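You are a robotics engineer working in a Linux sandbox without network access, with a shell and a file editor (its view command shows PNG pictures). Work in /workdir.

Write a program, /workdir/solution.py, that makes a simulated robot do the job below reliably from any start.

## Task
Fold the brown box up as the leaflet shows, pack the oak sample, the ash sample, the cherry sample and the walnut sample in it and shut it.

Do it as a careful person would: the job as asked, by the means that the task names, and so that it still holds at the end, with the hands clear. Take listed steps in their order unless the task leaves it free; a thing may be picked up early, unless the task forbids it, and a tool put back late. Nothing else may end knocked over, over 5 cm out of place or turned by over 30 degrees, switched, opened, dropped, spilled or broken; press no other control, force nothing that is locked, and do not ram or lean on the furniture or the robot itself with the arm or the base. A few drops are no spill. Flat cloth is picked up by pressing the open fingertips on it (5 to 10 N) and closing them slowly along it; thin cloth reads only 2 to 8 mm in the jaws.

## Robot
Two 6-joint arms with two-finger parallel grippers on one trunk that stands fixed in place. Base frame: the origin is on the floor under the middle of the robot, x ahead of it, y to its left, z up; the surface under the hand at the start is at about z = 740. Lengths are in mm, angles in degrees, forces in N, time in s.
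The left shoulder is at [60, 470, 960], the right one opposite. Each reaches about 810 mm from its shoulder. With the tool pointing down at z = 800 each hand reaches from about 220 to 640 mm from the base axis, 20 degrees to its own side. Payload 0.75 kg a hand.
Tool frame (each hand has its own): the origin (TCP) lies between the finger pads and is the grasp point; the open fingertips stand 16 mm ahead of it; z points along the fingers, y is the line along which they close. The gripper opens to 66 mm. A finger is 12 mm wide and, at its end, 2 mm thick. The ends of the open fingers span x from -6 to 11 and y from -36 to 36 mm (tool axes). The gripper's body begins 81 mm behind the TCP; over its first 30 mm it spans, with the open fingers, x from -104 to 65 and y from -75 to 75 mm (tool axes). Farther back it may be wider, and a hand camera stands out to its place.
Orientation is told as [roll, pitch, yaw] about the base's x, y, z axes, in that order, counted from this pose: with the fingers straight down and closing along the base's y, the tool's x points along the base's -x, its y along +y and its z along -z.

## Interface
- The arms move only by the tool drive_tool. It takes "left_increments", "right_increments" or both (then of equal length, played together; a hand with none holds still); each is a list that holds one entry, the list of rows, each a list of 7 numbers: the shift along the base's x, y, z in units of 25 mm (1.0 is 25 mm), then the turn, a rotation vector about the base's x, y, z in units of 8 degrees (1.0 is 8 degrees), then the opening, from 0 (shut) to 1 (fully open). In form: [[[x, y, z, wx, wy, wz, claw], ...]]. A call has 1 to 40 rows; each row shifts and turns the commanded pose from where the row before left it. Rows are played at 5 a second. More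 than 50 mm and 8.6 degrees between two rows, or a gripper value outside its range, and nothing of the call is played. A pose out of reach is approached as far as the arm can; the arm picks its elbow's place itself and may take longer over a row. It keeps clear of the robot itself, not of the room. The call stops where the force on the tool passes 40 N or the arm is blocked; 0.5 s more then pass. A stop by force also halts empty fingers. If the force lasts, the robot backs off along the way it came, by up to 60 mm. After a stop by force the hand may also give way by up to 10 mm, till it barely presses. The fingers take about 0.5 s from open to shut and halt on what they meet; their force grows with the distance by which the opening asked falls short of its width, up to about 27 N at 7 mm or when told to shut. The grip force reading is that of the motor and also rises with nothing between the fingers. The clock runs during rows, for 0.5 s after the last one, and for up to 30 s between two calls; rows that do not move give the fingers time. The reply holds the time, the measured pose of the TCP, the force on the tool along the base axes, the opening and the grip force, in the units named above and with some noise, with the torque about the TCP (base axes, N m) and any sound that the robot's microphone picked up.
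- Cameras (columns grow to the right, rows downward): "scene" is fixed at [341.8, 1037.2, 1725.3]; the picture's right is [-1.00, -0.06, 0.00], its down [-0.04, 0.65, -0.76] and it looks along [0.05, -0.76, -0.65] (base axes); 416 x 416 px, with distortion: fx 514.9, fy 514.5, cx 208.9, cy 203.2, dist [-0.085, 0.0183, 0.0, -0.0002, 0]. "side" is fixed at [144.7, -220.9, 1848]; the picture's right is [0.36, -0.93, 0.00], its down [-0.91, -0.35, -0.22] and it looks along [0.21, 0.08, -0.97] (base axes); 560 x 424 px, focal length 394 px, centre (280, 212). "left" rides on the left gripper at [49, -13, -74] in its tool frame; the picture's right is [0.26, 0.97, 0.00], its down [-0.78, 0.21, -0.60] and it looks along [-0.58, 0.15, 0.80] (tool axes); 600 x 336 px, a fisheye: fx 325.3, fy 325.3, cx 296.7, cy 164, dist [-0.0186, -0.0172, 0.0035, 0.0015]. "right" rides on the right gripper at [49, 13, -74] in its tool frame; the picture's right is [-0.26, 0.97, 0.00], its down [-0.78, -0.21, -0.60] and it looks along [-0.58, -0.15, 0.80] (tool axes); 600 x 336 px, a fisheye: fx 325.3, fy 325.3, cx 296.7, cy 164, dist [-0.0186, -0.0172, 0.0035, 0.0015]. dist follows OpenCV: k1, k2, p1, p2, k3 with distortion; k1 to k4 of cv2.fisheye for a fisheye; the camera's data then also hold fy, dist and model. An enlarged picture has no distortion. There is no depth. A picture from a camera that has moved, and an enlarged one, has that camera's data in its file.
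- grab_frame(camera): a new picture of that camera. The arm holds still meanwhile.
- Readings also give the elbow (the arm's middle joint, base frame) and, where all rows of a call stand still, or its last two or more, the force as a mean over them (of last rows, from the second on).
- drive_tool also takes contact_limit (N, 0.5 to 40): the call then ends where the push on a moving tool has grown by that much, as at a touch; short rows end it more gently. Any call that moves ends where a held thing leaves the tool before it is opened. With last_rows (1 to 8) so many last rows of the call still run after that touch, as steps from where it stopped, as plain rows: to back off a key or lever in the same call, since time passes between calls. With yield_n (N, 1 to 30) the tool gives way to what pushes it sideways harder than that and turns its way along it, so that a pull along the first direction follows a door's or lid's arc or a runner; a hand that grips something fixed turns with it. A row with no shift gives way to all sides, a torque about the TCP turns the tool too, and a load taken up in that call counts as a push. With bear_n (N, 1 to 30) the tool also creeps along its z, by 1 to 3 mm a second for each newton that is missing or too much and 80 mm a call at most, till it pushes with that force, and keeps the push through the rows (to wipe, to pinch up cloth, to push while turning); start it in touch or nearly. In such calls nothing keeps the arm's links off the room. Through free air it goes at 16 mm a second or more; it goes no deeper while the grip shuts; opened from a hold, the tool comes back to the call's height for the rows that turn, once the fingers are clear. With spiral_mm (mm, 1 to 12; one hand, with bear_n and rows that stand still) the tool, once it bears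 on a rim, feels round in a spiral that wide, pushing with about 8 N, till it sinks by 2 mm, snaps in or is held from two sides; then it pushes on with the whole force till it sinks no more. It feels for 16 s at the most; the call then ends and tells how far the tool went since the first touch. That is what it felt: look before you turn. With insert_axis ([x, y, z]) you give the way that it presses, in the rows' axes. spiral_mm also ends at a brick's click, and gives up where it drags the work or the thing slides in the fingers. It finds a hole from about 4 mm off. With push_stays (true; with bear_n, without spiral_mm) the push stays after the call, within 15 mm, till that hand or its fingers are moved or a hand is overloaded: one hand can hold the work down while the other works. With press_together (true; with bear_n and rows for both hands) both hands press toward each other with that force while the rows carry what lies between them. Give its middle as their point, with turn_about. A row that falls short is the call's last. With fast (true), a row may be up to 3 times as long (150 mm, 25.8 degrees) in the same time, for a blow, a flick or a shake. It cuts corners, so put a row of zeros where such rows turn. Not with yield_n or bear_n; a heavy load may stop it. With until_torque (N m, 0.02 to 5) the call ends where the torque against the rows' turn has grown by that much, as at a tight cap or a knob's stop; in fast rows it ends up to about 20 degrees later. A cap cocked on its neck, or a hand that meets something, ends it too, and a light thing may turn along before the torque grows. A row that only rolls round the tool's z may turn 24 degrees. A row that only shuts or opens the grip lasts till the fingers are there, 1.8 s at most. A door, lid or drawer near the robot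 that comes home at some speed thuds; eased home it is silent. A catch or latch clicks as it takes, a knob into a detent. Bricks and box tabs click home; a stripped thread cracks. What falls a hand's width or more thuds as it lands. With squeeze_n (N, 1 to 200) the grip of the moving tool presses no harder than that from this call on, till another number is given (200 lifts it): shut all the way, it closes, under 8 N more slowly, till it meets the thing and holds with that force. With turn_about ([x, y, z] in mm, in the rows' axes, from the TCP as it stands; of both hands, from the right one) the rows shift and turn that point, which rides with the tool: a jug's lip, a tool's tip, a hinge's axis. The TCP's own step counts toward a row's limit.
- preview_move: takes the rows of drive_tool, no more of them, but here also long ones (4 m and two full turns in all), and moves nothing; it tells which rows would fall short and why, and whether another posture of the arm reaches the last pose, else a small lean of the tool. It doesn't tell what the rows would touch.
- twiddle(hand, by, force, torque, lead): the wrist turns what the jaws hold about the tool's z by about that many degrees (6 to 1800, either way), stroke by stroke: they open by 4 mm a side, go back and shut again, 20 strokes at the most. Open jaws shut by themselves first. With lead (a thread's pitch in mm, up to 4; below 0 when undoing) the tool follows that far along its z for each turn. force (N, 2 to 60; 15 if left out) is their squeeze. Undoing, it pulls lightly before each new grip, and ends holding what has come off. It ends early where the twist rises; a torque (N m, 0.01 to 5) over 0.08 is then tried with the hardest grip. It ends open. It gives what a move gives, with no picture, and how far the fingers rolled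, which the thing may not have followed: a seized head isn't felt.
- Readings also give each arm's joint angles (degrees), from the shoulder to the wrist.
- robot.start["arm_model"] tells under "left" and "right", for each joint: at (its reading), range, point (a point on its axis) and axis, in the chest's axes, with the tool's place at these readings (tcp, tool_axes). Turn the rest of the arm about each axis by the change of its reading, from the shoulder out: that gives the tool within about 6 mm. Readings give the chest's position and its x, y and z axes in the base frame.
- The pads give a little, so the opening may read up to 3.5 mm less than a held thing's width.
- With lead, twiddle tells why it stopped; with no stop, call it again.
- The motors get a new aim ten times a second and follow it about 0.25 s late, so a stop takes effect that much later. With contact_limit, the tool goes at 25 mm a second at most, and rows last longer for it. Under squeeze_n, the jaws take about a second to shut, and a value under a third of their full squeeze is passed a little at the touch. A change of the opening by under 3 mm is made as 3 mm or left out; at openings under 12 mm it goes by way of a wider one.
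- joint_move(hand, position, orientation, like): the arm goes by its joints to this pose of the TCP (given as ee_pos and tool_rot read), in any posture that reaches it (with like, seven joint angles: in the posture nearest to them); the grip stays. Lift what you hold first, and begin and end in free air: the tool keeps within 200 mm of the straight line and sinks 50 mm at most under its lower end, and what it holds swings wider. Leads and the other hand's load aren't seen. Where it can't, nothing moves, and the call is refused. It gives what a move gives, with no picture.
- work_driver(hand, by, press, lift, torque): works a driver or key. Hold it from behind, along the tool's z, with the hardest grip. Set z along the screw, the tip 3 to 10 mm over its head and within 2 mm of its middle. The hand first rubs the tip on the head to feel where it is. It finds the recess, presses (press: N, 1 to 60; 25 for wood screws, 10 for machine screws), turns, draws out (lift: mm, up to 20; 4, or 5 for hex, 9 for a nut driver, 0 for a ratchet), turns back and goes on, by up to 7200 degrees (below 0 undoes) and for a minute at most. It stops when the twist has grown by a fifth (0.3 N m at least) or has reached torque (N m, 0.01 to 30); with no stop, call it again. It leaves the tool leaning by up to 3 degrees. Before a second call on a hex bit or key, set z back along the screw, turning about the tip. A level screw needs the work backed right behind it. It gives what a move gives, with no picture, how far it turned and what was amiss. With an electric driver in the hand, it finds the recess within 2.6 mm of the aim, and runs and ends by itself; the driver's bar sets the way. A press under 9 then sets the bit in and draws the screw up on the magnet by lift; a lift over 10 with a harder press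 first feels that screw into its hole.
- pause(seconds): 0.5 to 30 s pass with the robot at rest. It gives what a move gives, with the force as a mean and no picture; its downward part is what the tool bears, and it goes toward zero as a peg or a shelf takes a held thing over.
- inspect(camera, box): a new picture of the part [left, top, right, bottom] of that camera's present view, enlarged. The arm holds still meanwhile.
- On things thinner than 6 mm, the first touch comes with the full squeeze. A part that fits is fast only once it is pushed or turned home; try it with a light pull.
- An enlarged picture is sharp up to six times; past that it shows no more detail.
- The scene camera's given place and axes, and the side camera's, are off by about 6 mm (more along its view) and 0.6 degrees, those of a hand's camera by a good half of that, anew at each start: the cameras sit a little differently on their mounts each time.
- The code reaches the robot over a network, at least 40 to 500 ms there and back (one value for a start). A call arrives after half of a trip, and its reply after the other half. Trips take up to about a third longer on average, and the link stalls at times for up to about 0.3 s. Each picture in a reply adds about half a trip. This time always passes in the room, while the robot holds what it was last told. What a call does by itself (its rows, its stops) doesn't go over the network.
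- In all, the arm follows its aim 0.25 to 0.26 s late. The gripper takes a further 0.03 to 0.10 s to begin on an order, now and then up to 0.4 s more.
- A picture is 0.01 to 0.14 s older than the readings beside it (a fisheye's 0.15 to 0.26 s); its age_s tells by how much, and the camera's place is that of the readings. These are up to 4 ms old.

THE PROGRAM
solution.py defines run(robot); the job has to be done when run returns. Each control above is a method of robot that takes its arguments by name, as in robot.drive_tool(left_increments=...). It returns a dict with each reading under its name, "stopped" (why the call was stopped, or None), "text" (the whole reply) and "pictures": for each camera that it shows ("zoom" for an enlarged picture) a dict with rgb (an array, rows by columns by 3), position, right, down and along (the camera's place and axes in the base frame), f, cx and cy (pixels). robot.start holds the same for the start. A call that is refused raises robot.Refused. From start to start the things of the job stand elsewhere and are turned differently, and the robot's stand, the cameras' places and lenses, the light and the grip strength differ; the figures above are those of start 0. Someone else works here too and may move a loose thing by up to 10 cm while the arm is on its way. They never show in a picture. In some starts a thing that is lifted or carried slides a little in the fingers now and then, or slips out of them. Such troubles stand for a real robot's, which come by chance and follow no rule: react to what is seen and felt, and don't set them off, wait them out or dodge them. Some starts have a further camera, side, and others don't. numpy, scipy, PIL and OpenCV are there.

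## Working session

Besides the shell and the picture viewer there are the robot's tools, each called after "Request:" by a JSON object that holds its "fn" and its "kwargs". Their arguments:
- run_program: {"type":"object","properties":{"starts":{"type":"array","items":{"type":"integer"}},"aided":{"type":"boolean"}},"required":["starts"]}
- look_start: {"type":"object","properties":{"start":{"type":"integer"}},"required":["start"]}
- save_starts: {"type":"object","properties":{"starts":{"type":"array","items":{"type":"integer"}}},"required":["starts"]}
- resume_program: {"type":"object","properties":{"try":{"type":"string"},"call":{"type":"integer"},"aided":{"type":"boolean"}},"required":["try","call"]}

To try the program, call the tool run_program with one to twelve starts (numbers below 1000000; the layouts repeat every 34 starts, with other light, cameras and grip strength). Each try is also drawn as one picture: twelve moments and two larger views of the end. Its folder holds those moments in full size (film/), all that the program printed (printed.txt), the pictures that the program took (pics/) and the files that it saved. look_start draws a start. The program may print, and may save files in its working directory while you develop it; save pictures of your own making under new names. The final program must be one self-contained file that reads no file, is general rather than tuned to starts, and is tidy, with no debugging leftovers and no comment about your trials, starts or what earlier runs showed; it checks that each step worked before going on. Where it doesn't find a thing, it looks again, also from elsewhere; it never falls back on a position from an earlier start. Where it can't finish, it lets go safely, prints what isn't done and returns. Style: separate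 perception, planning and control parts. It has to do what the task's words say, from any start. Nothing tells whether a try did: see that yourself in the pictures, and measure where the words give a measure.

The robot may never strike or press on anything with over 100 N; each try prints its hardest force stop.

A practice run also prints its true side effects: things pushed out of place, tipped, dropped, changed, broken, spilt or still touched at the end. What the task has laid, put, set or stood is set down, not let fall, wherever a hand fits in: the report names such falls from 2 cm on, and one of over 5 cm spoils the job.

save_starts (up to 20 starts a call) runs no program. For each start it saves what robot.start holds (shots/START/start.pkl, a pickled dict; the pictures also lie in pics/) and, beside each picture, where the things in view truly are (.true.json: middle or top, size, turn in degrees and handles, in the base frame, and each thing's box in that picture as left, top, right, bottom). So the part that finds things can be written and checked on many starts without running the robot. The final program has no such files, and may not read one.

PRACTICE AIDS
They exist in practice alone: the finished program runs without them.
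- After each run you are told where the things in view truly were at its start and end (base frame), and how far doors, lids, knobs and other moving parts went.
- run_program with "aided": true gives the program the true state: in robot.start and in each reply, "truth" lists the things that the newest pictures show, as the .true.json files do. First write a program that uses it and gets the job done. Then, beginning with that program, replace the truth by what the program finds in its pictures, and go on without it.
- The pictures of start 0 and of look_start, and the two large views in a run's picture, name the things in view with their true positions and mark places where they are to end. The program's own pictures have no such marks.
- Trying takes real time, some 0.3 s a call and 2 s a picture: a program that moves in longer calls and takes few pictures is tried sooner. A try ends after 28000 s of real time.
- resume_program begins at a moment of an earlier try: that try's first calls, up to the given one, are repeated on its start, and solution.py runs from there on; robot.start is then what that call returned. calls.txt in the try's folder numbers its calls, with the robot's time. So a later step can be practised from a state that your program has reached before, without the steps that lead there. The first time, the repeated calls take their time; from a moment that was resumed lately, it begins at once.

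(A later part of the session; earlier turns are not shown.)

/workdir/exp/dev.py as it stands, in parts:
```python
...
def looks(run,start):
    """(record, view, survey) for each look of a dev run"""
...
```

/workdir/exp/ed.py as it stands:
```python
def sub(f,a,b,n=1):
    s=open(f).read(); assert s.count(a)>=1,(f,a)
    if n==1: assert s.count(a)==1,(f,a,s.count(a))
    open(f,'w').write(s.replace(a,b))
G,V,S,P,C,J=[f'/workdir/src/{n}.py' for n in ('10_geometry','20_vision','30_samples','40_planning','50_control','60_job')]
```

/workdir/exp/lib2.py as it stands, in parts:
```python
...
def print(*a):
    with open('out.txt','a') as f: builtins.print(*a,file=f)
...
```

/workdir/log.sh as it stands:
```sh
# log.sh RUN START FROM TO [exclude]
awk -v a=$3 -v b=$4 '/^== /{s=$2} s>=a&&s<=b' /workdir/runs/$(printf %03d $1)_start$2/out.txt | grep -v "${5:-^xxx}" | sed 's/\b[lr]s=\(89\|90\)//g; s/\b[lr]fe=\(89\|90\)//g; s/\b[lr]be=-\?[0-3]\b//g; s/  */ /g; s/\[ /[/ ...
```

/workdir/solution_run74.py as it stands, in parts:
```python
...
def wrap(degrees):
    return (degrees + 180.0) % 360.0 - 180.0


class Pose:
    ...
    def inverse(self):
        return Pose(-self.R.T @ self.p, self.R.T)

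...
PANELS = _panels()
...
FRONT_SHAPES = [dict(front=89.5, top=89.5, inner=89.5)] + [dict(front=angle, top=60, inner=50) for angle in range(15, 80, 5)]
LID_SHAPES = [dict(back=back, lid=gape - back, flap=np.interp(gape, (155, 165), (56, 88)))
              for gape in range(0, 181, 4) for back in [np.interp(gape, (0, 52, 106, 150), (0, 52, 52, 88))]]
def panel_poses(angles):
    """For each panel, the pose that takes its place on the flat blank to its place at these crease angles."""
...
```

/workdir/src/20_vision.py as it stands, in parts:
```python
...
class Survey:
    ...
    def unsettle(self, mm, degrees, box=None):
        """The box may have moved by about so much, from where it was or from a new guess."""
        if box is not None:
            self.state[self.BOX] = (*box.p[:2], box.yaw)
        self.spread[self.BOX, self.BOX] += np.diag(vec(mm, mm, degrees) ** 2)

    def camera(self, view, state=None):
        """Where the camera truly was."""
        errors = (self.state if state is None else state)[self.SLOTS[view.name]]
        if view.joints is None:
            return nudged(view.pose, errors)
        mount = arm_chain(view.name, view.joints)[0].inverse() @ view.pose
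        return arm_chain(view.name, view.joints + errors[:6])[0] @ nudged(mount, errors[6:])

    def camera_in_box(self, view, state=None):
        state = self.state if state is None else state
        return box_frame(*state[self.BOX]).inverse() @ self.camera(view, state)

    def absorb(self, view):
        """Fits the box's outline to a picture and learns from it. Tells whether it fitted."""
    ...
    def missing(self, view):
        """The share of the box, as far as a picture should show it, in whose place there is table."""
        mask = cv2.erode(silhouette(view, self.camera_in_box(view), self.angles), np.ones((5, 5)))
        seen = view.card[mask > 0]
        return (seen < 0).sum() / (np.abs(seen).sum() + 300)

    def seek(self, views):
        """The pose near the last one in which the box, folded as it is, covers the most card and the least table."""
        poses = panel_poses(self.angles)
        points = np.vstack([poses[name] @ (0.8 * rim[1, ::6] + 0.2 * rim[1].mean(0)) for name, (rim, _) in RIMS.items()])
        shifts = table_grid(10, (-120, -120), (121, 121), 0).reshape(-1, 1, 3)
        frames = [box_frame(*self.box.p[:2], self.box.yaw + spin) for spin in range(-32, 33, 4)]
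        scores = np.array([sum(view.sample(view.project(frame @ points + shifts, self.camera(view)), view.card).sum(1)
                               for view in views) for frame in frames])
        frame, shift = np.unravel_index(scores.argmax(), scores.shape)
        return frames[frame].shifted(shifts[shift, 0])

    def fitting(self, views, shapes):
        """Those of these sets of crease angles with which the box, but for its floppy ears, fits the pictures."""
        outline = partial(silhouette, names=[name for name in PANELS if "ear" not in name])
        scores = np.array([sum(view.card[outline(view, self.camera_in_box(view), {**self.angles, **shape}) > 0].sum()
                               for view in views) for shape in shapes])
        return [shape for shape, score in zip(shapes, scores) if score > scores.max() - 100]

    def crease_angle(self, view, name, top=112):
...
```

```bash
cd /workdir && W=230 ./log.sh 84 399595 0 1 "see \|missing" | tail -62
```

```text
74 settle<set_down L[171 436 37] e[-1 1 -1] F[6 -1 -3] w45 B(5,-3,-0) oak[492, 322, 750]173/0 ash[328, -609, 750]-107/0 che[521, 313, 780]162/1 wal[361, -402, 750]-53/0
75 settle<set_down L[171 436 38] e[-2 1 -0] F[1 0 -4] w45 B(5,-3,-0) oak[492, 322, 750]173/0 ash[328, -609, 750]-107/0 che[520, 312, 781]161/1 wal[361, -402, 750]-53/0
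77 set_down<put L[180 432 23] e[8 -3 15] F[-3 1 21] w45 B(5,-3,-0) oak[494, 322, 754]173/8 ash[328, -609, 750]-107/0 che[529, 309, 769]161/9 wal[361, -402, 750]-53/0
79 lift<put L[172 436 37] e[-1 1 -1] F[1 0 -4] w45 B(5,-3,-0) 
82 put<make_room L[176 310 40] e[-1 -3 2] F[-8 5 1] w45 B(5,-3,-0) 
84 settle<set_down L[178 312 37] e[1 0 -1] F[4 -3 1] w45 B(5,-3,-0) oak[490, 323, 750]172/0 ash[328, -609, 750]-107/0 che[531, 185, 781]-129/11 wal[361, -402, 750]-53/0
86 set_down<put L[175 314 5] e[-2 2 -3] F[-5 3 6] w45 B(5,-3,-0) oak[490, 323, 750]172/0 ash[328, -609, 750]-107/0 che[528, 186, 750]-130/0 wal[361, -402, 750]-53/0
87 grip<set_down L[174 315 3] e[-3 3 -5] F[-1 -0 10] w55 B(5,-3,-0) oak[490, 323, 750]172/0 ash[328, -609, 750]-107/0 che[528, 186, 750]-130/0 wal[361, -402, 750]-53/0
89 lift<set_down L[178 314 61] e[1 2 -2] F[2 -2 -2] w56 B(5,-3,-0) oak[490, 323, 750]172/0 ash[328, -609, 750]-107/0 che[528, 186, 750]-130/0 wal[361, -402, 750]-53/0
While making room: something is in the sample's way.
90 let_go<attempt L[178 314 62] e[2 2 -1] F[4 -2 -3] w66 B(5,-3,-0) 
92 lift<let_go L[177 315 91] e[1 3 -4] F[-1 2 -4] w66 B(5,-3,-0) 
93 let_go<attempt R[-30 -351 219] e[-0 -1 1] F[4 -0 0] w66 B(5,-3,-0) 
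94 lift<let_go R[-30 -351 227] e[-1 -1 -2] F[-1 -0 -3] w66 B(5,-3,-0) 
98 recover<attempt L[57 547 129] e[1 1 -1] F[4 -2 -2] w66 R[33 -293 128] e[-1 0 -2] F[-1 -0 1] w66 B(5,-3,-0) 
102 find_box<recover L[-43 327 166] e[-2 1 -2] F[-4 4 1] w66 R[-52 -148 169] e[-0 -0 1] F[-0 -1 -3] w66 B(5,-3,-0) 
107 see_sample<reach_for L[124 248 108] e[2 -1 3] F[-7 7 0] w66 B(4,-2,-0) 
110 take<make_room L[175 317 87] e[1 3 -1] F[-4 2 0] w66 B(4,-2,-0) oak[490, 323, 750]172/0 ash[328, -609, 750]-107/0 che[528, 186, 750]-130/0 wal[361, -402, 750]-53/0
112 take<make_room L[175 311 34] e[1 -3 2] F[1 0 2] w66 B(4,-2,-0) oak[490, 323, 750]172/0 ash[328, -609, 750]-107/0 che[528, 186, 750]-130/0 wal[361, -402, 750]-53/0
113 settle<take L[173 312 32] e[-1 -1 -0] F[-1 1 2] w66 B(4,-2,-0) oak[490, 323, 750]172/0 ash[328, -609, 750]-107/0 che[528, 186, 750]-130/0 wal[361, -402, 750]-53/0
114 take<make_room L[171 313 6] e[-3 -0 -2] F[-3 2 2] w66 B(4,-2,-0) oak[490, 323, 750]172/0 ash[328, -609, 750]-107/0 che[528, 186, 750]-130/0 wal[361, -402, 750]-53/0
116 grip<take L[171 314 6] e[-3 0 -2] F[-2 1 3] w45 B(4,-2,-0) oak[490, 323, 750]172/0 ash[328, -609, 750]-107/0 che[527, 188, 750]-131/0 wal[361, -402, 750]-53/0
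118 make_room<attempt L[171 314 33] e[-3 1 -5] F[-1 0 -3] w45 B(4,-2,-0) 
121 put<park L[170 435 35] e[-2 -0 -3] F[6 -2 -3] w45 B(4,-2,-0) oak[490, 323, 750]172/0 ash[328, -609, 750]-107/0 che[523, 310, 776]161/2 wal[361, -402, 750]-53/0
122 settle<set_down L[171 435 38] e[-1 -0 0] F[0 -1 -3] w45 B(4,-2,-0) oak[490, 323, 750]172/0 ash[328, -609, 750]-107/0 che[523, 310, 779]161/3 wal[361, -402, 750]-53/0
125 set_down<put L[181 432 25] e[9 -4 17] F[-2 1 21] w45 B(4,-2,-0) oak[493, 322, 755]172/9 ash[328, -609, 750]-107/0 che[533, 308, 768]161/10 wal[361, -402, 750]-53/0
126 lift<put L[171 436 38] e[-0 0 0] F[1 -0 -4] w45 B(4,-2,-0) 
130 put<make_room L[173 311 40] e[-1 -3 2] F[-2 2 1] w45 B(4,-2,-0) 
131 settle<set_down L[173 314 38] e[-1 1 0] F[-7 5 1] w45 B(4,-2,-0) oak[488, 325, 750]172/0 ash[328, -609, 750]-107/0 che[528, 187, 780]-130/12 wal[361, -402, 750]-53/0
133 set_down<put L[173 314 8] e[-1 0 -0] F[-2 2 8] w45 B(4,-2,-0) oak[488, 325, 750]172/0 ash[328, -609, 750]-107/0 che[528, 187, 750]-130/0 wal[361, -402, 750]-53/0
135 grip<set_down L[171 315 3] e[-3 1 -5] F[-2 1 7] w56 B(4,-2,-0) oak[488, 325, 750]172/0 ash[328, -609, 750]-107/0 che[528, 187, 750]-130/0 wal[361, -402, 750]-53/0
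136 lift<set_down L[173 315 60] e[-1 1 -3] F[1 -2 -2] w56 B(4,-2,-0) oak[488, 325, 750]172/0 ash[328, -609, 750]-107/0 che[528, 188, 750]-130/0 wal[361, -402, 750]-53/0
While making room: something is in the sample's way.
138 let_go<attempt L[173 315 61] e[-1 1 -2] F[0 0 -3] w66 B(4,-2,-0) 
139 lift<let_go L[173 316 93] e[-1 2 -3] F[-1 1 -3] w66 B(4,-2,-0) 
140 let_go<attempt R[-50 -148 168] e[3 -0 0] F[-2 -1 1] w66 B(4,-2,-0) 
141 lift<let_go R[-52 -148 177] e[1 -1 -1] F[0 0 -2] w66 B(4,-2,-0) 
145 recover<attempt L[57 549 129] e[2 2 -1] F[6 -1 -1] w66 R[34 -295 128] e[1 -2 -2] F[1 0 1] w66 B(4,-2,-0) 
149 find_box<recover L[-44 326 167] e[-3 -0 -1] F[-4 4 -1] w66 R[-52 -146 170] e[-0 2 2] F[1 -0 -2] w66 B(4,-2,-0) 
155 see_sample<reach_for L[123 250 108] e[4 -0 3] F[0 -1 2] w66 B(4,-2,-1) 
158 take<make_room L[174 316 89] e[0 1 1] F[2 -0 2] w66 B(4,-2,-1) oak[488, 325, 750]172/0 ash[328, -609, 750]-107/0 che[528, 188, 750]-130/0 wal[361, -402, 750]-53/0
160 take<make_room L[174 316 31] e[-0 0 -1] F[-1 0 1] w66 B(4,-2,-1) oak[488, 325, 750]172/0 ash[328, -609, 750]-107/0 che[528, 188, 750]-130/0 wal[361, -402, 750]-53/0
161 take<make_room L[173 316 7] e[-1 0 -1] F[-2 1 2] w66 B(4,-2,-1) oak[488, 325, 750]172/0 ash[328, -609, 750]-107/0 che[528, 188, 750]-130/0 wal[361, -402, 750]-53/0
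163 grip<take L[172 316 6] e[-2 1 -2] F[-2 1 2] w45 B(4,-2,-1) oak[488, 325, 750]172/0 ash[328, -609, 750]-107/0 che[527, 188, 750]-130/0 wal[361, -402, 750]-53/0
164 make_room<attempt L[172 316 33] e[-2 1 -5] F[2 -0 -2] w45 B(4,-2,-1) 
168 put<park L[171 436 35] e[-1 0 -3] F[6 -2 -3] w45 B(4,-2,-1) oak[488, 325, 750]172/0 ash[328, -609, 750]-107/0 che[521, 311, 780]161/0 wal[361, -402, 750]-53/0
169 settle<set_down L[170 435 37] e[-2 -1 -1] F[1 -1 -3] w45 B(4,-2,-1) oak[488, 325, 750]172/0 ash[328, -609, 750]-107/0 che[520, 310, 782]161/1 wal[361, -402, 750]-53/0
170 settle<set_down L[171 436 38] e[-1 0 -0] F[-0 -1 -2] w45 B(4,-2,-1) oak[488, 325, 750]172/0 ash[328, -609, 750]-107/0 che[522, 312, 782]161/1 wal[361, -402, 750]-53/0
172 set_down<put L[181 434 21] e[9 -2 13] F[0 1 18] w45 B(4,-2,-1) oak[490, 324, 755]172/9 ash[328, -609, 750]-107/0 che[531, 310, 768]162/10 wal[361, -402, 750]-53/0
174 lift<put L[172 436 38] e[0 1 0] F[-0 -0 -3] w45 B(4,-2,-1) 
177 put<make_room L[173 315 41] e[-1 -0 3] F[-5 5 2] w45 B(4,-2,-1) 
179 settle<set_down L[174 315 38] e[-0 -1 0] F[-8 4 2] w45 B(4,-2,-1) oak[485, 327, 750]170/0 ash[328, -609, 750]-107/0 che[528, 187, 784]-130/12 wal[361, -402, 750]-53/0
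181 set_down<put L[174 313 7] e[-0 -2 -1] F[1 -2 6] w45 B(4,-2,-1) oak[485, 327, 750]170/0 ash[328, -609, 750]-107/0 che[528, 186, 753]-131/6 wal[361, -402, 750]-53/0
182 grip<set_down L[172 315 3] e[-2 -0 -5] F[-3 2 4] w56 B(4,-2,-1) oak[485, 327, 750]170/0 ash[328, -609, 750]-107/0 che[529, 187, 750]-131/0 wal[361, -402, 750]-53/0
184 lift<set_down L[174 315 60] e[-0 0 -3] F[2 -1 -2] w56 B(4,-2,-1) oak[485, 327, 750]170/0 ash[328, -609, 750]-107/0 che[528, 187, 750]-131/0 wal[361, -402, 750]-53/0
While making room: something is in the sample's way.
186 let_go<attempt L[174 315 61] e[0 -0 -2] F[0 0 -4] w66 B(4,-2,-1) 
187 lift<let_go L[174 315 91] e[-0 -0 -4] F[0 -1 -3] w66 B(4,-2,-1) 
188 let_go<attempt R[-51 -147 171] e[1 1 3] F[-0 0 0] w66 B(4,-2,-1) 
189 lift<let_go R[-52 -148 177] e[-0 -0 -1] F[-0 1 -3] w66 B(4,-2,-1) 
FAILED 1 making room
END real 187 clock 189 oak[485, 327, 750]170/0 ash[328, -609, 750]-107/0 che[528, 187, 750]-131/0 wal[361, -402, 750]-53/0
```

```bash
cd /workdir && W=200 ./log.sh 84 561077 22 22 | cut -c1-200 | head -50; echo; W=160 ./log.sh 84 781575 14 14 "see \|missing" | cut -c1-160 | head -40
```

```text
== 22 shutting the box real 912 oak[424, -10, 753]89/0 ash[423, -93, 753]89/0 che[363, -7, 753]89/0 wal[361, -93, 753]89/0
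872 stand_over<see_lid L[-2 480 134] e[3 0 4] F[2 0 -2] w66 wt=89 fw=89 iw=90 lf=52 lbe=90 rbe=90 bw=32 B(1,-1,1) 
873 stand_over<see_lid R[1 -101 168] e[1 0 -1] F[-2 -1 -0] w66 wt=89 fw=89 iw=90 lf=52 rbe=90 lbe=90 bw=32 B(1,-1,1) 
 fitting [{'back': 32, 'lid': 0, 'flap': 56}, {'back': 32, 'lid': 0, 'flap': 56}] | wt=89 fw=89 iw=90 lf=52 rbe=90 lbe=90 bw=32
 missing right 0.000 | 
 see right True [175. 267. 0.2 0.6] [392.7 -60.2 -1.5] [-0. 0. 0.] B(1,-1,1)
880 hold<hold_roll R[1 -88 130] e[1 0 2] F[5 3 -3] w51 wt=89 fw=89 iw=90 lf=52 rbe=90 lbe=90 bw=32 B(1,-1,1) 
 missing right 0.000 | 
882 hold<hold_roll R[0 -88 73] e[0 0 -2] F[-0 0 1] w51 wt=89 fw=89 iw=90 lf=52 rbe=90 lbe=90 bw=32 B(1,-1,1) 
883 hold<hold_roll R[-0 -89 56] e[-0 -1 0] F[-1 0 1] w51 wt=89 fw=89 iw=90 lf=52 rbe=90 lbe=90 bw=32 B(1,-1,1) 
885 hold<hold_roll R[-1 -90 50] e[-1 -2 -3] F[-1 -1 17] w51 wt=89 fw=90 iw=90 lbe=90 rbe=90 lf=52 bw=32 B(1,-1,1) 
891 swing<lower_lid L[1 326 71] e[1 -0 -1] F[1 0 2] w66 wt=90 fw=90 iw=89 lf=52 l=-2 rlw=102 llw=102 B(1,-1,1) 
895 swing<lower_lid L[-4 188 175] e[-4 -3 0] F[1 -0 -3] w66 wt=90 fw=90 lf=52 iw=89 l=2 llw=102 rlw=102 B(1,-1,1) 
899 swing<lower_lid L[-2 34 114] e[-2 -3 4] F[-2 4 3] w66 wt=90 l=43 fw=90 iw=89 llw=102 rlw=102 bw=90 lbe=90 lf=52 B(1,-1,1) 
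901 withdraw<lower_lid R[-0 -169 114] e[-0 -1 1] F[5 2 -3] w51 l=44 llw=102 rlw=102 bw=90 lbe=90 lf=52 wt=90 rbe=90 fw=89 B(1,-1,1) 
903 lower_lid<shut L[-3 25 85] e[-3 -4 3] F[-3 2 3] w66 l=67 bw=90 llw=102 lf=52 rlw=102 lbe=90 rbe=90 wt=90 B(1,-1,1) 
INJECT abort (22, 'lower_lid<shut', 1)
While shutting the box: injected.
904 let_go<attempt L[-3 25 86] e[-3 -4 4] F[-3 2 3] w66 l=66 bw=90 llw=102 lf=52 rlw=102 lbe=90 rbe=90 wt=90 B(1,-1,1) 
905 lift<let_go L[-2 27 101] e[-2 -2 1] F[1 -0 -2] w66 l=54 llw=102 bw=90 rlw=102 lbe=90 lf=52 rbe=90 wt=90 B(1,-3,-0) 
906 let_go<attempt R[-0 -169 115] e[-0 -1 2] F[4 2 -1] w65 l=53 llw=102 bw=90 rlw=102 lbe=90 lf=52 rbe=90 wt=90 B(1,-3,-0) 
907 lift<let_go R[-2 -170 122] e[-2 -2 -1] F[-1 0 -4] w65 l=53 llw=102 bw=90 rlw=102 lbe=90 lf=52 rbe=90 wt=90 B(1,-3,-0) 
914 recover<attempt L[-8 481 128] e[-2 1 -2] F[-1 1 1] w66 R[16 -361 131] e[-1 -2 1] F[1 1 -2] w65 wt=90 fw=89 iw=89 l=32 lf=52 llw=102 rlw=102 B(1,-5,-0) 
918 find_box<lay_out L[-89 296 318] e[1 -2 2] F[-2 3 -1] w66 R[-61 -166 213] e[-2 0 -1] F[-3 -3 -0] w65 wt=90 lf=52 fw=89 iw=89 llw=102 l=32 rlw=102 B(1,-5,-0) 
 missing left 0.761 | 
 missing right 0.002 | 
 seek [483 -80] -34 was [392.7 -60.2 -1.5] | wt=90 lf=52 fw=89 iw=89 llw=102 l=32 rlw=102 lbe=90
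 see left False [0 0 0 0] [482.7 -80.2 -33.5] [0. 0. 0.] B(-82,-36,32)
 see right False [0 0 0 0] [482.7 -80.2 -33.5] [0. 0. 0.] B(-82,-36,32)
923 find_box<lay_out L[-223 152 178] e[0 1 4] F[-7 2 -0] w66 R[-25 -154 227] e[2 2 0] F[-1 -4 -1] w65 lf=52 l=32 llw=102 rlw=102 wt=90 bw=47 fw=89 iw=89 lbe=90 rbe=90 B(-82,-36,32) 
 missing left 0.391 | 
 missing right 0.501 | 
 seek [423 -50] -66 was [482.7 -80.2 -33.5] | lf=52 l=32 llw=102 rlw=102 wt=90 bw=47 fw=89 iw=89 lbe=90 rbe=90
 see left False [0 0 0 0] [422.7 -50.2 -65.5] [0. 0. 0.] B(2,-32,64)
 see right False [0 0 0 0] [422.7 -50.2 -65.5] [0. 0. 0.] B(2,-32,64)
While shutting the box: the box is not to be seen.
925 let_go<attempt L[-217 53 175] e[0 1 0] F[-7 -3 0] w66 lf=52 l=32 llw=102 rlw=102 wt=90 bw=47 fw=89 lbe=90 iw=89 rbe=90 B(2,-32,64) 
926 lift<let_go L[-216 53 181] e[1 1 -4] F[2 0 -4] w66 lf=52 l=32 llw=102 rlw=102 wt=90 bw=47 fw=89 iw=89 lbe=90 rbe=90 B(2,-32,64) 
927 let_go<attempt R[113 -104 227] e[2 1 1] F[1 -2 0] w65 lf=52 l=32 llw=102 rlw=102 wt=90 bw=47 fw=89 iw=89 lbe=90 rbe=90 B(2,-32,64) 
928 lift<let_go R[113 -104 237] e[1 0 1] F[1 -4 -2] w65 lf=52 l=32 llw=102 rlw=102 wt=90 bw=47 lbe=90 fw=89 iw=89 rbe=90 B(2,-32,64) 
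932 recover<attempt L[-438 175 127] e[-1 1 -3] F[2 4 -1] w66 R[326 -173 132] e[-2 1 2] F[1 5 -1] w65 wt=90 fw=89 iw=89 l=32 lf=52 llw=102 rlw=102 bw=47 B(2,-32,64) 
936 find_box<lay_out L[-267 29 214] e[-0 -3 0] F[-4 -1 -0] w66 R[92 -194 209] e[2 -3 -5] F[1 -4 -1] w65 lf=52 llw=102 l=32 wt=90 rlw=102 fw=89 iw=89 lbe=90 bw=47 B(2,-32,64) 
 missing left 0.206 | 
 missing right 0.176 | 
 seek [423 -70] -94 was [422.7 -50.2 -65.5] | lf=52 llw=102 l=32 wt=90 rlw=102 fw=89 iw=89 lbe=90 bw=47
 see left False [0 0 0 0] [422.7 -70.2 -93.5] [0. 0. 0.] B(3,-29,92)
 see right True [39. 219. 0.1 1.5] [399.3 -64.1 -92.3] [-23.4 6.1 1.3] B(-1,-5,90)
943 tow<lay_out L[-1 -84 79] e[-1 4 4] F[9 -5 1] w40 llw=102 l=76 lbe=90 lf=52 wt=90 bw=90 iw=89 fw=89 rlw=102 B(-2,-7,90) 
945 tow<lay_out L[-9 -85 57] e[-9 4 27] F[1 -1 21] w0 llw=102 l=88 lbe=90 wt=90 iw=89 bw=90 fw=89 rlw=102 B(-6,-5,91) 
950 tow<lay_out L[192 -11 55] e[-27 -3 25] F[-3 -5 18] w0 llw=102 l=92 lbe=89 wt=90 bw=87 iw=89 lf=-7 fw=89 rlw=102 B(153,58,63) 

== 14 folding the far back ear real 774 oak[486, 413, 750]109/0 ash[492, -351, 750]-165/0 che[399, 372, 750]-16/0 wal[447, -457, 750]121/0
684 lift<hold L[-1 157 28] e[3 0 -5] F[6 5 -4] w64 lbe=-18 rbe=-4 llw=102 lf=59 rlw=98 iw=91 B(-9,-1,0) 
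688 hold<hold_roll L[2 -86 124] e[2 2 -4] F[4 3 -2] w50 wt=89 fw=89 iw=91 llw=102 lf=59 rlw=98 B(-9,-1,0) 
690 hold<hold_roll L[1 -87 75] e[1 1 0] F[1 1 2] w50 wt=89 fw=89 iw=91 llw=102 lf=59 rlw=98 B(-9,-1,0) 
691 hold<hold_roll L[-1 -89 55] e[-1 -1 -1] F[-0 -1 2] w50 wt=89 fw=89 iw=91 llw=102 lf=59 rlw=98 B(-9,-1,0) 
693 hold<hold_roll L[-3 -90 50] e[-3 -2 -3] F[1 -1 19] w50 wt=89 fw=90 iw=91 llw=102 lf=59 rlw=98 B(-9,-1,0) 
697 fold_ear<fold_back_ear R[134 121 69] e[5 7 2] F[-2 1 2] w46 wt=89 fw=90 iw=91 lbe=-18 llw=102 B(-9,-1,0) 
710 fold_ear<fold_back_ear R[62 49 19] e[1 -3 -1] F[-5 6 1] w46 wt=89 lbe=152 fw=90 iw=91 rbe=-4 B(-8,-4,0) 
INJECT abort (14, 'fold_ear<fold_back_ear', 2)
While folding the far back ear: injected.
711 let_go<attempt L[-2 -93 50] e[-4 -2 -3] F[-3 -1 2] w62 wt=89 fw=89 lbe=149 iw=90 rbe=-4 B(-3,-2,0) 
712 lift<let_go L[-1 -94 96] e[-2 -3 -2] F[-1 -0 -2] w62 lbe=126 wt=89 iw=90 fw=89 rbe=-4 B(7,-13,3) 
714 let_go<attempt R[62 48 19] e[1 -4 -0] F[-1 -0 1] w60 lbe=120 wt=89 iw=90 fw=89 rbe=-4 B(8,-14,3) 
715 lift<let_go R[57 51 83] e[-3 -1 -6] F[-1 1 -3] w60 wt=89 iw=90 fw=89 lbe=88 rbe=-4 B(9,-19,4) 
721 recover<attempt L[-17 -359 131] e[-1 -1 1] F[4 1 -1] w65 R[16 478 127] e[-2 -3 -3] F[4 -1 -1] w66 lf=58 wt=89 fw=89 iw=90 rlw=97 llw=102 B(9,-19,4) 
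724 find_box<lay_out L[-70 -162 210] e[-2 -1 -4] F[-3 -3 -2] w65 R[-57 277 203] e[-2 1 -2] F[-4 4 -1] w66 wt=89 rlw=97 fw=89 iw=90 lf=58 rbe=-4 B(9,-19,4) 
 seek [421 72] -178 was [401.3 61.6 177.7] | wt=89 rlw=97 fw=89 iw=90 lf=58 rbe=-4
731 hold<hold_roll L[1 -87 130] e[1 1 2] F[0 1 2] w49 wt=89 fw=89 iw=90 rlw=97 lf=58 lbe=88 B(-7,-3,-0) 
733 hold<hold_roll L[-1 -88 75] e[-1 0 0] F[0 -0 2] w49 wt=89 fw=89 iw=90 lbe=88 rlw=97 lf=58 B(-7,-3,-0) 
734 hold<hold_roll L[3 -88 58] e[3 -0 2] F[1 1 2] w49 wt=89 fw=89 iw=90 lbe=88 rlw=97 B(-7,-3,-0) 
735 settle<hold L[-2 -90 54] e[-2 -2 -2] F[-2 -1 3] w49 wt=89 fw=89 iw=90 lbe=88 rlw=97 B(-7,-3,-0) 
736 settle<hold L[2 -87 57] e[2 1 1] F[-2 -2 1] w49 wt=89 fw=89 iw=90 lbe=88 rlw=97 B(-7,-3,-0) 
738 hold<hold_roll L[1 -87 51] e[1 1 -2] F[-0 -1 15] w49 wt=89 fw=90 iw=90 lbe=88 rlw=97 B(-7,-3,-0) 
738 fold_ear<fold_back_ear R[-90 289 204] e[-185 164 110] F[-3 1 0] w66 wt=89 fw=90 iw=90 lbe=88 rlw=97 B(-7,-3,-0) 
While folding the far back ear: the right hand cannot reach [526. -43. 833.].
740 let_go<attempt L[2 -87 51] e[2 1 -2] F[-2 -2 1] w64 wt=90 fw=89 iw=89 lbe=88 rlw=97 B(-10,-3,-0) 
741 lift<let_go L[1 -88 98] e[1 0 1] F[1 1 -4] w64 wt=90 fw=89 iw=89 rlw=97 lbe=88 lf=58 B(-10,-3,-0) 
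742 let_go<attempt R[-89 287 204] e[-184 162 109] F[-3 1 0] w66 wt=90 fw=89 iw=89 rlw=97 lbe=88 lf=58 B(-10,-3,-0) 
743 lift<let_go R[-90 288 215] e[-185 163 111] F[0 0 -3] w66 wt=90 fw=89 iw=89 lbe=88 rlw=97 lf=58 B(-10,-3,-0) 
748 recover<attempt L[-6 -342 133] e[-1 2 3] F[3 2 -1] w64 R[-236 654 232] e[-201 158 102] F[3 1 1] w66 wt=90 fw=89 iw=89 B(-10,-3,-0) 
752 find_box<lay_out L[-72 -166 210] e[2 -1 -4] F[-3 -2 -1] w64 R[-86 277 207] e[-1 -0 1] F[-5 3 -2] w66 wt=90 rlw=97 fw=89 iw=89 lf=58 rbe=-4 B(-10,-3,-0) 
758 hold<hold_roll L[-3 -88 130] e[-3 0 2] F[0 1 2] w51 wt=90 fw=89 iw=89 rlw=97 lf=58 lbe=88 B(-6,-4,-1) 
760 hold<hold_roll L[1 -88 76] e[1 -0 1] F[-0 -0 2] w51 wt=90 fw=89 iw=89 lbe=88 rlw=97 lf=58 B(-6,-4,-1) 
761 hold<hold_roll L[2 -88 55] e[2 0 -1] F[1 0 2] w51 wt=90 fw=89 iw=89 lbe=88 rlw=97 B(-6,-4,-1) 
762 settle<hold L[-1 -89 54] e[-1 -1 -2] F[5 1 -3] w51 wt=90 fw=89 iw=89 lbe=88 rlw=97 B(-6,-4,-1) 
763 settle<hold L[-0 -89 57] e[-0 -1 1] F[1 -1 -3] w51 wt=90 fw=89 iw=89 lbe=88 rlw=97 B(-6,-4,-1) 
764 hold<hold_roll L[-1 -89 50] e[-1 -1 -3] F[-4 -5 19] w50 wt=90 fw=90 iw=89 lbe=88 rlw=97 B(-6,-4,-1) 
764 fold_ear<fold_back_ear R[-81 280 207] e[-178 155 113] F[-1 2 0] w66 wt=90 fw=90 iw=89 lbe=88 rlw=97 B(-6,-4,-1) 
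While folding the far back ear: the right hand cannot reach [524. -42. 833.].
766 let_go<attempt L[0 -88 51] e[0 0 -2] F[1 -1 1] w65 wt=90 fw=89 iw=89 lbe=88 rlw=97 B(-8,-4,0) 
```

```bash
cd /workdir && W=170 ./log.sh 84 284170 22 22 | sed 's/wt=[0-9]* //; s/fw=89 //; s/iw=[0-9]* //; s/[lr]lw=[0-9]* //g; s/[lr]be=[0-9]* //g' | sed -n 8,32p; echo; W=150 ./log.sh 84 816509 9 10 "see \|missing\|settle\|hold" | sed -n '14,75p' | sed 's/[lr]be=-[0-9]* //g'
```

```text
949 lift<tow L[-39 -152 75] e[0 -1 0] F[-1 1 -2] w40 fw=90 bw=37 B(-23,-61,9) 
953 L[0 -358 131] e[1 -2 1] F[6 0 -0] w65 R[8 486 132] e[0 2 2] F[2 -0 -1] w66 fw=90 lf=53 B(-23,-61,9) 
953 moved fw=90 lf=53 B(-23,-61,9) 
954 stand_over<see_lid R[7 485 129] e[-0 0 -1] F[-2 0 1] w66 fw=90 lf=53 B(-23,-61,9) 
958 stand_over<see_lid L[-1 -99 168] e[-1 2 -1] F[-4 -4 -2] w65 fw=90 bw=37 B(-23,-61,9) 
 fitting [{'back': 48, 'lid': 0, 'flap': 56}, {'back': 52, 'lid': 24, 'flap': 56}] | fw=90 bw=37
 missing left 0.084 | 
 seek [377 85] -173 was [397.4 64.5 179.4] | fw=90 bw=37
While shutting the box: the box has moved.
963 let_go<attempt L[2 -101 168] e[2 -0 -1] F[5 4 0] w65 fw=90 bw=37 B(-23,-61,9) 
964 lift<let_go L[1 -102 177] e[1 -1 -2] F[0 1 -3] w65 fw=90 bw=37 B(-23,-61,9) 
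966 let_go<attempt R[8 484 129] e[1 -0 -1] F[4 -1 -2] w66 fw=90 bw=37 B(-23,-61,9) 
967 lift<let_go R[9 484 140] e[1 -0 0] F[1 0 -3] w66 fw=90 bw=37 B(-23,-61,9) 
971 recover<attempt L[2 -357 130] e[3 -2 0] F[5 1 -2] w65 R[8 485 130] e[0 0 0] F[-1 -1 2] w66 fw=90 lf=53 B(-23,-61,9) 
976 find_box<lay_out L[-63 -162 212] e[-2 1 -2] F[-4 -4 -2] w65 R[-101 316 378] e[1 -1 -0] F[-3 3 -3] w66 fw=90 lf=53 B(-23,-61,9) 
 missing left 0.111 | 
 missing right 0.118 | 
 seek [377 85] -173 was [397.4 64.5 179.4] | fw=90 lf=53 lbe=89
 see left True [97. 237. 0.4 1.7] [378. 95.1 -171.2] [0.7 10.6 1.3] B(2,-31,-1)
 see right True [31. 358. 0.2 0.4] [377.9 94.9 -171.3] [-0.1 -0.2 -0. ] B(2,-31,-1)
982 tow<lay_out L[0 -88 75] e[0 0 0] F[-0 1 1] w39 fw=90 bw=37 B(2,-31,-1) 
985 tow<lay_out L[0 -88 30] e[0 -0 -0] F[0 -0 2] w0 fw=90 bw=37 B(2,-31,-1) 
988 tow<lay_out L[32 -55 31] e[1 1 1] F[-3 -4 1] w0 fw=90 bw=37 B(2,-31,-1) 
990 grip<tow L[32 -55 31] e[1 1 1] F[-3 -2 1] w40 fw=90 bw=37 B(2,-31,-1) 
991 lift<tow L[31 -56 75] e[0 -1 -0] F[-1 -0 -3] w40 fw=90 bw=37 B(2,-31,-1) 

STOP stopped in row 3 (right hand): the held thing left the tool; the commanded pose is now the measured one []
489 roll_front<attempt R[1 -93 17] e[1 1 -1] F[-2 -1 4] w29 iw=52 fw=88 wt=97 B(0,-2,-1) 
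491 roll_front<attempt R[1 -91 16] e[1 2 2] F[2 2 1] w20 iw=71 fw=89 wt=91 B(0,-1,-1) 
494 pinch_roll<roll_front R[-2 -80 11] e[-2 1 0] F[-3 -4 6] w26 iw=69 fw=90 wt=91 B(1,-1,-1) 
496 pinch_roll<roll_front R[-1 -88 12] e[-1 0 1] F[2 3 0] w9 iw=111 fw=90 wt=69 B(1,-1,-1) 
499 pinch_roll<roll_front R[-1 -86 11] e[-1 2 -1] F[6 9 -4] w10 fw=90 iw=111 wt=68 B(1,-1,-1) 
503 pinch_roll<roll_front R[-1 -88 10] e[-1 0 -1] F[-4 -4 26] w9 iw=99 fw=90 wt=82 B(1,-1,0) heard: click, click 
INJECT abort (9, 'pinch_roll<roll_front', 4)
While rolling the front wall over: injected.
505 let_go<attempt L[-1 71 5] e[-1 -1 2] F[1 -1 -0] w62 iw=98 fw=90 wt=82 B(1,-1,0) 
507 lift<let_go L[-3 73 87] e[-3 1 -5] F[-0 -0 -4] w62 iw=98 fw=90 wt=82 B(1,-1,0) 
STOP stopped in row 3 (right hand): the force on the tool passed its limit at 40 N (the readings are from after the stop); the commanded pose is now t
508 let_go<attempt R[-2 -89 5] e[0 0 0] F[2 1 4] w19 fw=90 iw=97 wt=82 B(1,-1,0) 
513 recover<attempt L[13 480 127] e[-1 0 -3] F[4 -1 -1] w65 R[-10 -361 127] e[-2 -1 -3] F[5 1 -1] w65 wt=82 fw=90 iw=97 B(1,-1,0) 
517 find_box<lay_out L[-47 265 167] e[-1 -0 -1] F[-4 4 -1] w65 R[-74 -169 246] e[-1 1 -2] F[-4 -4 -2] w65 wt=82 fw=90 B(1,-1,0) 
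 seek [399 -20] 2 was [398.6 -60. 1.5] | wt=82 fw=90
533 see_front<roll_front R[-55 -112 122] e[1 -2 1] F[-1 -1 1] w65 wt=82 iw=97 fw=90 B(2,-14,-0) 
 fitting [{'front': 75, 'top': 60, 'inner': 50}, {'front': 75, 'top': 60, 'inner': 50}] margin -4468 | wt=82 iw=97 fw=90 
536 roll_front<attempt R[2 -143 122] e[2 0 1] F[3 2 -1] w65 wt=82 fw=90 iw=97 B(2,-15,-0) 
538 roll_front<attempt R[-0 -118 43] e[-0 -0 -1] F[-4 -3 2] w65 wt=82 iw=97 fw=90 B(2,-15,-0) 
540 roll_front<attempt R[-2 -105 40] e[-2 -1 -1] F[-5 -9 4] w65 wt=82 iw=97 fw=90 B(2,-15,-0) 
541 roll_front<attempt R[-2 -105 40] e[-2 -1 -1] F[-6 -9 3] w65 wt=82 iw=97 fw=90 B(2,-15,-0) 
543 roll_front<attempt R[-2 -105 40] e[-2 -3 -2] F[-6 -9 2] w65 wt=82 iw=97 fw=90 B(2,-15,-0) 
544 roll_front<attempt R[-0 -104 39] e[-0 -8 -4] F[-6 -12 4] w66 wt=82 iw=97 fw=90 B(2,-15,-0) 
545 roll_front<attempt R[3 -104 36] e[3 -11 -4] F[-3 -10 4] w60 wt=82 iw=97 fw=90 B(3,-14,1) 
548 roll_front<attempt R[4 -104 37] e[4 -11 -3] F[-4 -8 -1] w52 wt=82 iw=97 fw=90 B(3,-14,1/t1) 
551 roll_front<attempt R[1 -105 32] e[1 -12 -7] F[-4 -7 3] w49 wt=82 iw=97 fw=90 B(3,-14,1) 
553 roll_front<attempt R[-2 -105 30] e[-2 -12 -9] F[-5 -8 3] w47 wt=83 iw=96 fw=90 B(3,-14,1) 
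555 roll_front<attempt R[-0 -105 25] e[-0 -12 -9] F[-3 -8 3] w42 iw=96 wt=83 fw=90 B(3,-14,1) 
556 roll_front<attempt R[2 -105 18] e[2 -12 -7] F[3 -2 4] w37 iw=96 fw=90 wt=83 B(3,-14,1) 
558 roll_front<attempt R[3 -105 11] e[3 -12 -7] F[2 -3 3] w29 iw=96 fw=90 wt=83 B(3,-14,-0) 
559 roll_front<attempt R[4 -105 9] e[4 -12 -5] F[5 -2 -2] w18 iw=95 fw=90 wt=84 B(3,-14,-0) 
561 pinch_roll<roll_front R[2 -95 9] e[2 -13 -2] F[-9 -13 3] w25 iw=95 fw=90 wt=84 B(4,-14,-0) 
563 pinch_roll<roll_front R[5 -101 11] e[5 -13 -0] F[2 -3 0] w9 iw=96 fw=90 wt=85 B(5,-13,1/t1) 
566 pinch_roll<roll_front R[5 -99 9] e[5 -11 -3] F[7 1 0] w10 fw=90 iw=96 wt=84 B(5,-13,1) 
570 pinch_roll<roll_front R[5 -101 8] e[5 -13 -3] F[-1 -9 26] w10 iw=94 fw=90 wt=86 B(5,-13,1) 
572 pinch_roll<roll_front R[4 -97 9] e[4 -13 -2] F[-4 -10 3] w19 iw=93 fw=90 wt=86 B(6,-13,1) 
574 grip<pinch_roll R[2 -88 10] e[2 -4 -1] F[-3 -6 2] w35 iw=93 fw=90 wt=86 B(6,-13,1) 
576 lift<pinch_roll R[-2 -84 69] e[-2 -0 -2] F[0 -1 -3] w35 wt=86 iw=93 fw=89 B(6,-13,1) 
578 see_front<roll_front R[-57 -111 121] e[-1 -1 -0] F[3 3 -2] w66 wt=86 fw=89 iw=93 B(6,-13,1) 
 fitting [{'front': 75, 'top': 60, 'inner': 50}, {'front': 75, 'top': 60, 'inner': 50}] margin -4126 | wt=86 fw=89 iw=93
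While rolling the front wall over: the front stays at only 75 degrees.
580 let_go<attempt L[1 69 5] e[1 -3 2] F[-2 1 4] w64 wt=86 iw=93 fw=89 B(9,-15,1) 
582 lift<let_go L[-2 71 89] e[-2 -1 -3] F[-1 -1 -4] w64 wt=86 iw=93 fw=89 B(9,-15,1) 
584 let_go<attempt R[-57 -110 122] e[-1 0 1] F[-1 -2 -1] w66 wt=86 iw=93 fw=89 B(9,-15,1) 
585 lift<let_go R[-56 -110 129] e[-0 0 -2] F[0 -1 -3] w66 wt=86 iw=93 fw=89 B(9,-15,1) 
590 recover<attempt L[12 466 129] e[-2 -1 -1] F[3 -1 -2] w64 R[-7 -373 130] e[-1 0 -0] F[4 1 -1] w66 wt=86 fw=89 iw=93 B(9,-15,1) 
594 find_box<lay_out L[-47 264 167] e[-0 0 -1] F[-2 2 -1] w64 R[-63 -162 213] e[-1 2 -2] F[-3 -2 -0] w66 wt=86 fw=89 iw=93 B(9,-15,1) 
608 see_front<roll_front R[-54 -112 123] e[2 -2 2] F[-0 -1 1] w66 wt=86 fw=89 iw=93 B(2,-0,0) 
 fitting [{'front': 90, 'top': 90, 'inner': 90}, {'front': 90, 'top': 90, 'inner': 90}] margin 3653 | wt=86 fw=89 iw=93
== 10 locking its tabs real 695 oak[483, 359, 750]165/0 ash[291, -445, 750]150/0 che[388, 372, 750]-87/0 wal[497, -462, 750]-22/0
614 lock_front<attempt R[-1 -86 62] e[-1 1 0] F[-2 -2 1] w66 wt=86 iw=93 fw=89 B(2,-1,0) 
616 lock_front<attempt R[-1 -86 54] e[-1 1 1] F[-1 -0 13] w66 wt=87 iw=92 fw=90 B(2,-1,0) 
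617 lock_front<attempt R[-1 -86 54] e[-1 1 1] F[-1 0 21] w66 wt=89 iw=90 fw=90 B(2,-1,0) 
619 lock_front<attempt R[-1 -86 54] e[-1 1 1] F[1 1 27] w66 wt=90 iw=90 fw=90 B(2,-1,0) 
620 lock_front<attempt R[-1 -86 54] e[-1 1 1] F[1 1 35] w66 wt=90 iw=89 fw=90 B(2,-1,0) 
622 lift<lock_front R[0 -86 93] e[0 1 -0] F[1 2 -3] w66 wt=90 iw=89 fw=89 B(2,-1,0) 
626 lock_front<attempt R[2 -78 71] e[2 -0 1] F[1 1 2] w30 wt=90 iw=89 fw=89 B(2,-1,0) 
STOP stopped in row 9 (right hand): the force on the tool passed its limit at 47 N (the readings are from after the stop); the commanded pose is now t
630 pinch_roll<lock_front R[1 -77 52] e[-0 -0 0] F[0 0 4] w25 wt=90 iw=89 fw=90 lfe=91 rfe=91 B(2,-1,0) 
While locking its tabs: stopped in row 9 (right hand): the force on the tool passed its limit at 47 N (the readings are from after the stop); the comm
632 let_go<attempt L[-3 70 5] e[-3 -2 2] F[-1 0 3] w61 wt=90 iw=89 fw=89 B(3,-1,-1) 
```

```bash
cd /workdir && grep -n -B1 -A8 "LID_SHAPES =\|FRONT_SHAPES =" src/*.py | cut -c1-170; cat exp/dev.py
```

```text
src/10_geometry.py-121-# What the front and the lid may look like when they are let go.
src/10_geometry.py:122:FRONT_SHAPES = [dict(front=89.5, top=89.5, inner=89.5)] + [dict(front=angle, top=60, inner=50) for angle in range(15, 80, 5)]
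src/10_geometry.py:123:LID_SHAPES = [dict(back=back, lid=gape - back, flap=np.interp(gape, (155, 165), (56, 88)))
src/10_geometry.py-124-              for gape in range(0, 181, 4) for back in [np.interp(gape, (0, 52, 106, 150), (0, 52, 52, 88))]]
src/10_geometry.py-125-
src/10_geometry.py-126-
src/10_geometry.py-127-def panel_poses(angles):
src/10_geometry.py-128-    """For each panel, the pose that takes its place on the flat blank to its place at these crease angles."""
src/10_geometry.py-129-    poses = {}
src/10_geometry.py-130-    for name, (parent, point, axis, _) in PANELS.items():
src/10_geometry.py-131-        if parent is None:
import sys,glob,json,pickle,os
for _f in sorted(glob.glob('/workdir/src/*.py')): exec(compile(open(_f).read(),_f,'exec'))
from PIL import Image
np.set_printoptions(precision=1, suppress=True, linewidth=200)
def loadview(png,joints=None):
    c=json.load(open(png[:-4]+'.json')); c['rgb']=np.array(Image.open(png).convert('RGB')); return View(c,png.split('_')[-1][:-4],joints)
def truth(s):
    th={}
    for f in glob.glob(f'/workdir/shots/{s}/pics/*.true.json'):
        for t in json.load(open(f))['things']: th.setdefault(t['name'],t)
    return th
def truebox(th):
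    if isinstance(th,list): th={t['name']:t for t in th}
    b=th['brown box']; A=[[0,0]];Bp=[b['centre'][:2]]
    ref={'lid':(0,228.2),'lid flap':(0,335.1),'inner wall':(0,-173),'front wall':(0,-116.7),'back wall':(0,116.7),'right side':(111.7,0),'left side':(-111.7,0),'right front ear':(111.6,-117.4),'left front ear':(-111.6,-117.4),'right back ear':(111.6,116.2),'left back ear':(-111.6,116.2),'right lid wing':(101.5,231.5),'left lid wing':(-101.5,231.5)}
    for n,p in ref.items():
        t=th.get('brown box '+n)
        if t and t['centre'][2]<743: A.append(p);Bp.append(t['centre'][:2])
    if len(A)<4: return on_table(*b['centre'][:2],b['yaw'])
    A=np.array(A,float);Bp=np.array(Bp); a=A-A.mean(0);c=Bp-Bp.mean(0)
    y=np.degrees(np.arctan2((a[:,0]*c[:,1]-a[:,1]*c[:,0]).sum(),(a*c).sum()))
    return on_table(*(Bp.mean(0)-turn(Z,y)[:2,:2]@A.mean(0)),y)
def loadlog(f):
    out=[]
    with open(f,'rb') as fh:
        while True:
            try: out.append(pickle.load(fh))
            except EOFError: return out
def rundir(n): return glob.glob(f'/workdir/runs/{int(n):03d}_*')[0]
def looks(run,start):
    """(record, view, survey) for each look of a dev run"""
    d=f'/workdir/runs/{int(run):03d}_start{start}'; out=[]
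    P=[(f,np.array(json.load(open(f))['position'])) for f in sorted(glob.glob(d+'/pics/*.json')) if '.true' not in f and '/000_' not in f]
    i=0
    for l in loadlog(d+'/looks.pkl'):
        while i<len(P) and not (P[i][0].endswith(l['name']+'.json') and np.linalg.norm(P[i][1]-l['position'])<0.3): i+=1
        if i==len(P): break
        s=Survey(); s.state,s.spread,s.angles=l['state'],l['spread'],l['angles']; l['png']=P[i][0][:-5]+'.png'
        out.append((l,loadview(l['png'],l['joints']),s)); i+=1
    return out
```

```bash
cd /workdir && cat > /tmp/e.py <<'EOF'
exec(open('exp/ed.py').read())
sub(V,'''    def seek(self, views):
        """The pose near the last one in which the box, folded as it is, covers the most card and the least table."""
        poses = panel_poses(self.angles)
''','''    def seek(self, views, angles):
        """The pose near the last one in which a box folded like this covers the most card and the least table."""
        poses = panel_poses(angles)
''')
sub(V,'''    def fitting(self, views, shapes):
        """Those of these sets of crease angles with which the box, but for its floppy ears, fits the pictures."""
        outline = partial(silhouette, names=[name for name in PANELS if "ear" not in name])
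        scores = np.array([sum(view.card[outline(view, self.camera_in_box(view), {**self.angles, **shape}) > 0].sum()
                               for view in views) for shape in shapes])
        return [shape for shape, score in zip(shapes, scores) if score > scores.max() - 100]
''','''    def coverage(self, views, box, angles):
        """How much more card than table the pictures show in the place of such a box, but for its floppy ears."""
        outline = partial(silhouette, names=[name for name in PANELS if "ear" not in name])
        return sum(view.card[outline(view, box.inverse() @ self.camera(view), angles) > 0].sum() for view in views)

    def fitting(self, views, shapes):
        """Those of these sets of crease angles with which the box fits the pictures."""
        scores = np.array([self.coverage(views, self.box, {**self.angles, **shape}) for shape in shapes])
        return [shape for shape, score in zip(shapes, scores) if score > scores.max() - 100]

    def relocate(self, views, shapes):
        """Finds the box roughly where it may have moved far, and may have sprung into another of these shapes."""
        for _ in range(3 if shapes else 1):
            forms = [self.angles] + [{**self.angles, **shape} for shape in shapes and self.fitting(views, shapes)[:1]]
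            guesses = [(box, angles) for angles in forms for box in (self.box, self.seek(views, angles))]
            box, angles = max(guesses, key=lambda guess: self.coverage(views, *guess))
            self.angles.update(angles)
            self.unsettle(0, 0, box)
''')
EOF
python3 /tmp/e.py; cat > exp/reloc.py <<'EOF'
exec(open('/workdir/exp/dev.py').read())
import time
def err(s,l):
    t=[t for t in l['truth'] if t['name']=='brown box']
    if not t: return '?'
    t=t[0]; d=s.box.R.T@(np.array(t['centre'])-s.box.p); return f"({d[0]:.0f},{d[1]:.0f},{wrap(t['yaw']-s.box.yaw):.0f})"
for st,t0 in ((561077,915),(816509,514),(284170,972),(278627,300),(191755,300),(674078,150),(781575,300),(781575,720)):
    L=looks(84,st); i=[i for i,(l,v,s) in enumerate(L) if l['clock']>=t0 and l['tag'].startswith('find_box')][0]
    l,v,s=L[i]; views=[v,L[i+1][1]]; fixed=[L[i+2][1]] if L[i+2][0]['name']=='scene' else []
    shapes=LID_SHAPES if 'back' in s.angles else FRONT_SHAPES if 13<s.angles.get('front',0)<80 else []
    e0=err(s,l); t=time.time(); a0={k:round(s.angles.get(k,0)) for k in ('front','back','lid')}
    s.relocate(views+fixed,shapes); e1=err(s,l); s.unsettle(10,3); ok=[s.absorb(v) for v in views]
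    print(st,l['clock'],len(fixed),a0,e0,'->',{k:round(s.angles.get(k,0)) for k in ('front','back','lid')},e1,ok,err(s,l),[round(float(s.missing(v)),3) for v in views],round(time.time()-t),'s',{t['name'][10:]:t['now'] for t in l['truth'] if t['name'][10:] in('front wall','back wall','lid')})
EOF
timeout 500 python3 exp/reloc.py
```

```text
561077 918.1 1 {'front': 90, 'back': 32, 'lid': 0} (1,-5,-0) -> {'front': 90, 'back': 52, 'lid': 28} (1,-5,-0) [True, True] (1,-4,0) [0.0, 0.0] 9 s {'front wall': 89.4, 'lid': 32.4}
816509 517.1 1 {'front': 45, 'back': 0, 'lid': 0} (1,-1,0) -> {'front': 90, 'back': 0, 'lid': 0} (1,-1,0) [True, True] (2,-1,0) [0.001, 0.0] 6 s {'lid': 0.0, 'back wall': -0.0, 'front wall': 89.5}
284170 975.9 1 {'front': 90, 'back': 52, 'lid': 8} (-23,-61,9) -> {'front': 90, 'back': 48, 'lid': 0} (2,-32,1) [True, True] (2,-0,-0) [0.012, 0.135] 6 s {'front wall': 89.5}
278627 840.2 1 {'front': 90, 'back': 36, 'lid': 0} (-21,-61,-9) -> {'front': 90, 'back': 40, 'lid': 0} (-2,-1,-1) [True, True] (2,-3,-0) [0.009, 0.001] 7 s {'back wall': 37.9, 'lid': -0.5}
191755 493.5 1 {'front': 90, 'back': 0, 'lid': 0} (-30,-62,-8) -> {'front': 90, 'back': 0, 'lid': 0} (-5,-4,-0) [True, True] (0,-3,1) [0.001, 0.006] 1 s {'front wall': 89.5, 'lid': 0.0}
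674078 253.9 1 {'front': 0, 'back': 0, 'lid': 0} (-12,-59,-6) -> {'front': 0, 'back': 0, 'lid': 0} (8,1,2) [True, True] (4,1,0) [0.0, 0.002] 1 s {'lid': -0.0, 'front wall': 0.0}
781575 383.6 0 {'front': 45, 'back': 0, 'lid': 0} (-4,-3,0) -> {'front': 45, 'back': 0, 'lid': 0} (-4,-3,0) [True, True] (-7,-3,-0) [0.001, 0.0] 4 s {'lid': -0.1, 'back wall': 0.1, 'front wall': 46.8}
781575 724.5 1 {'front': 90, 'back': 0, 'lid': 0} (9,-19,4) -> {'front': 90, 'back': 0, 'lid': 0} (-10,-9,0) [True, True] (-7,-3,-0) [0.007, 0.022] 1 s {'front wall': 89.4, 'lid': 0.2}
```

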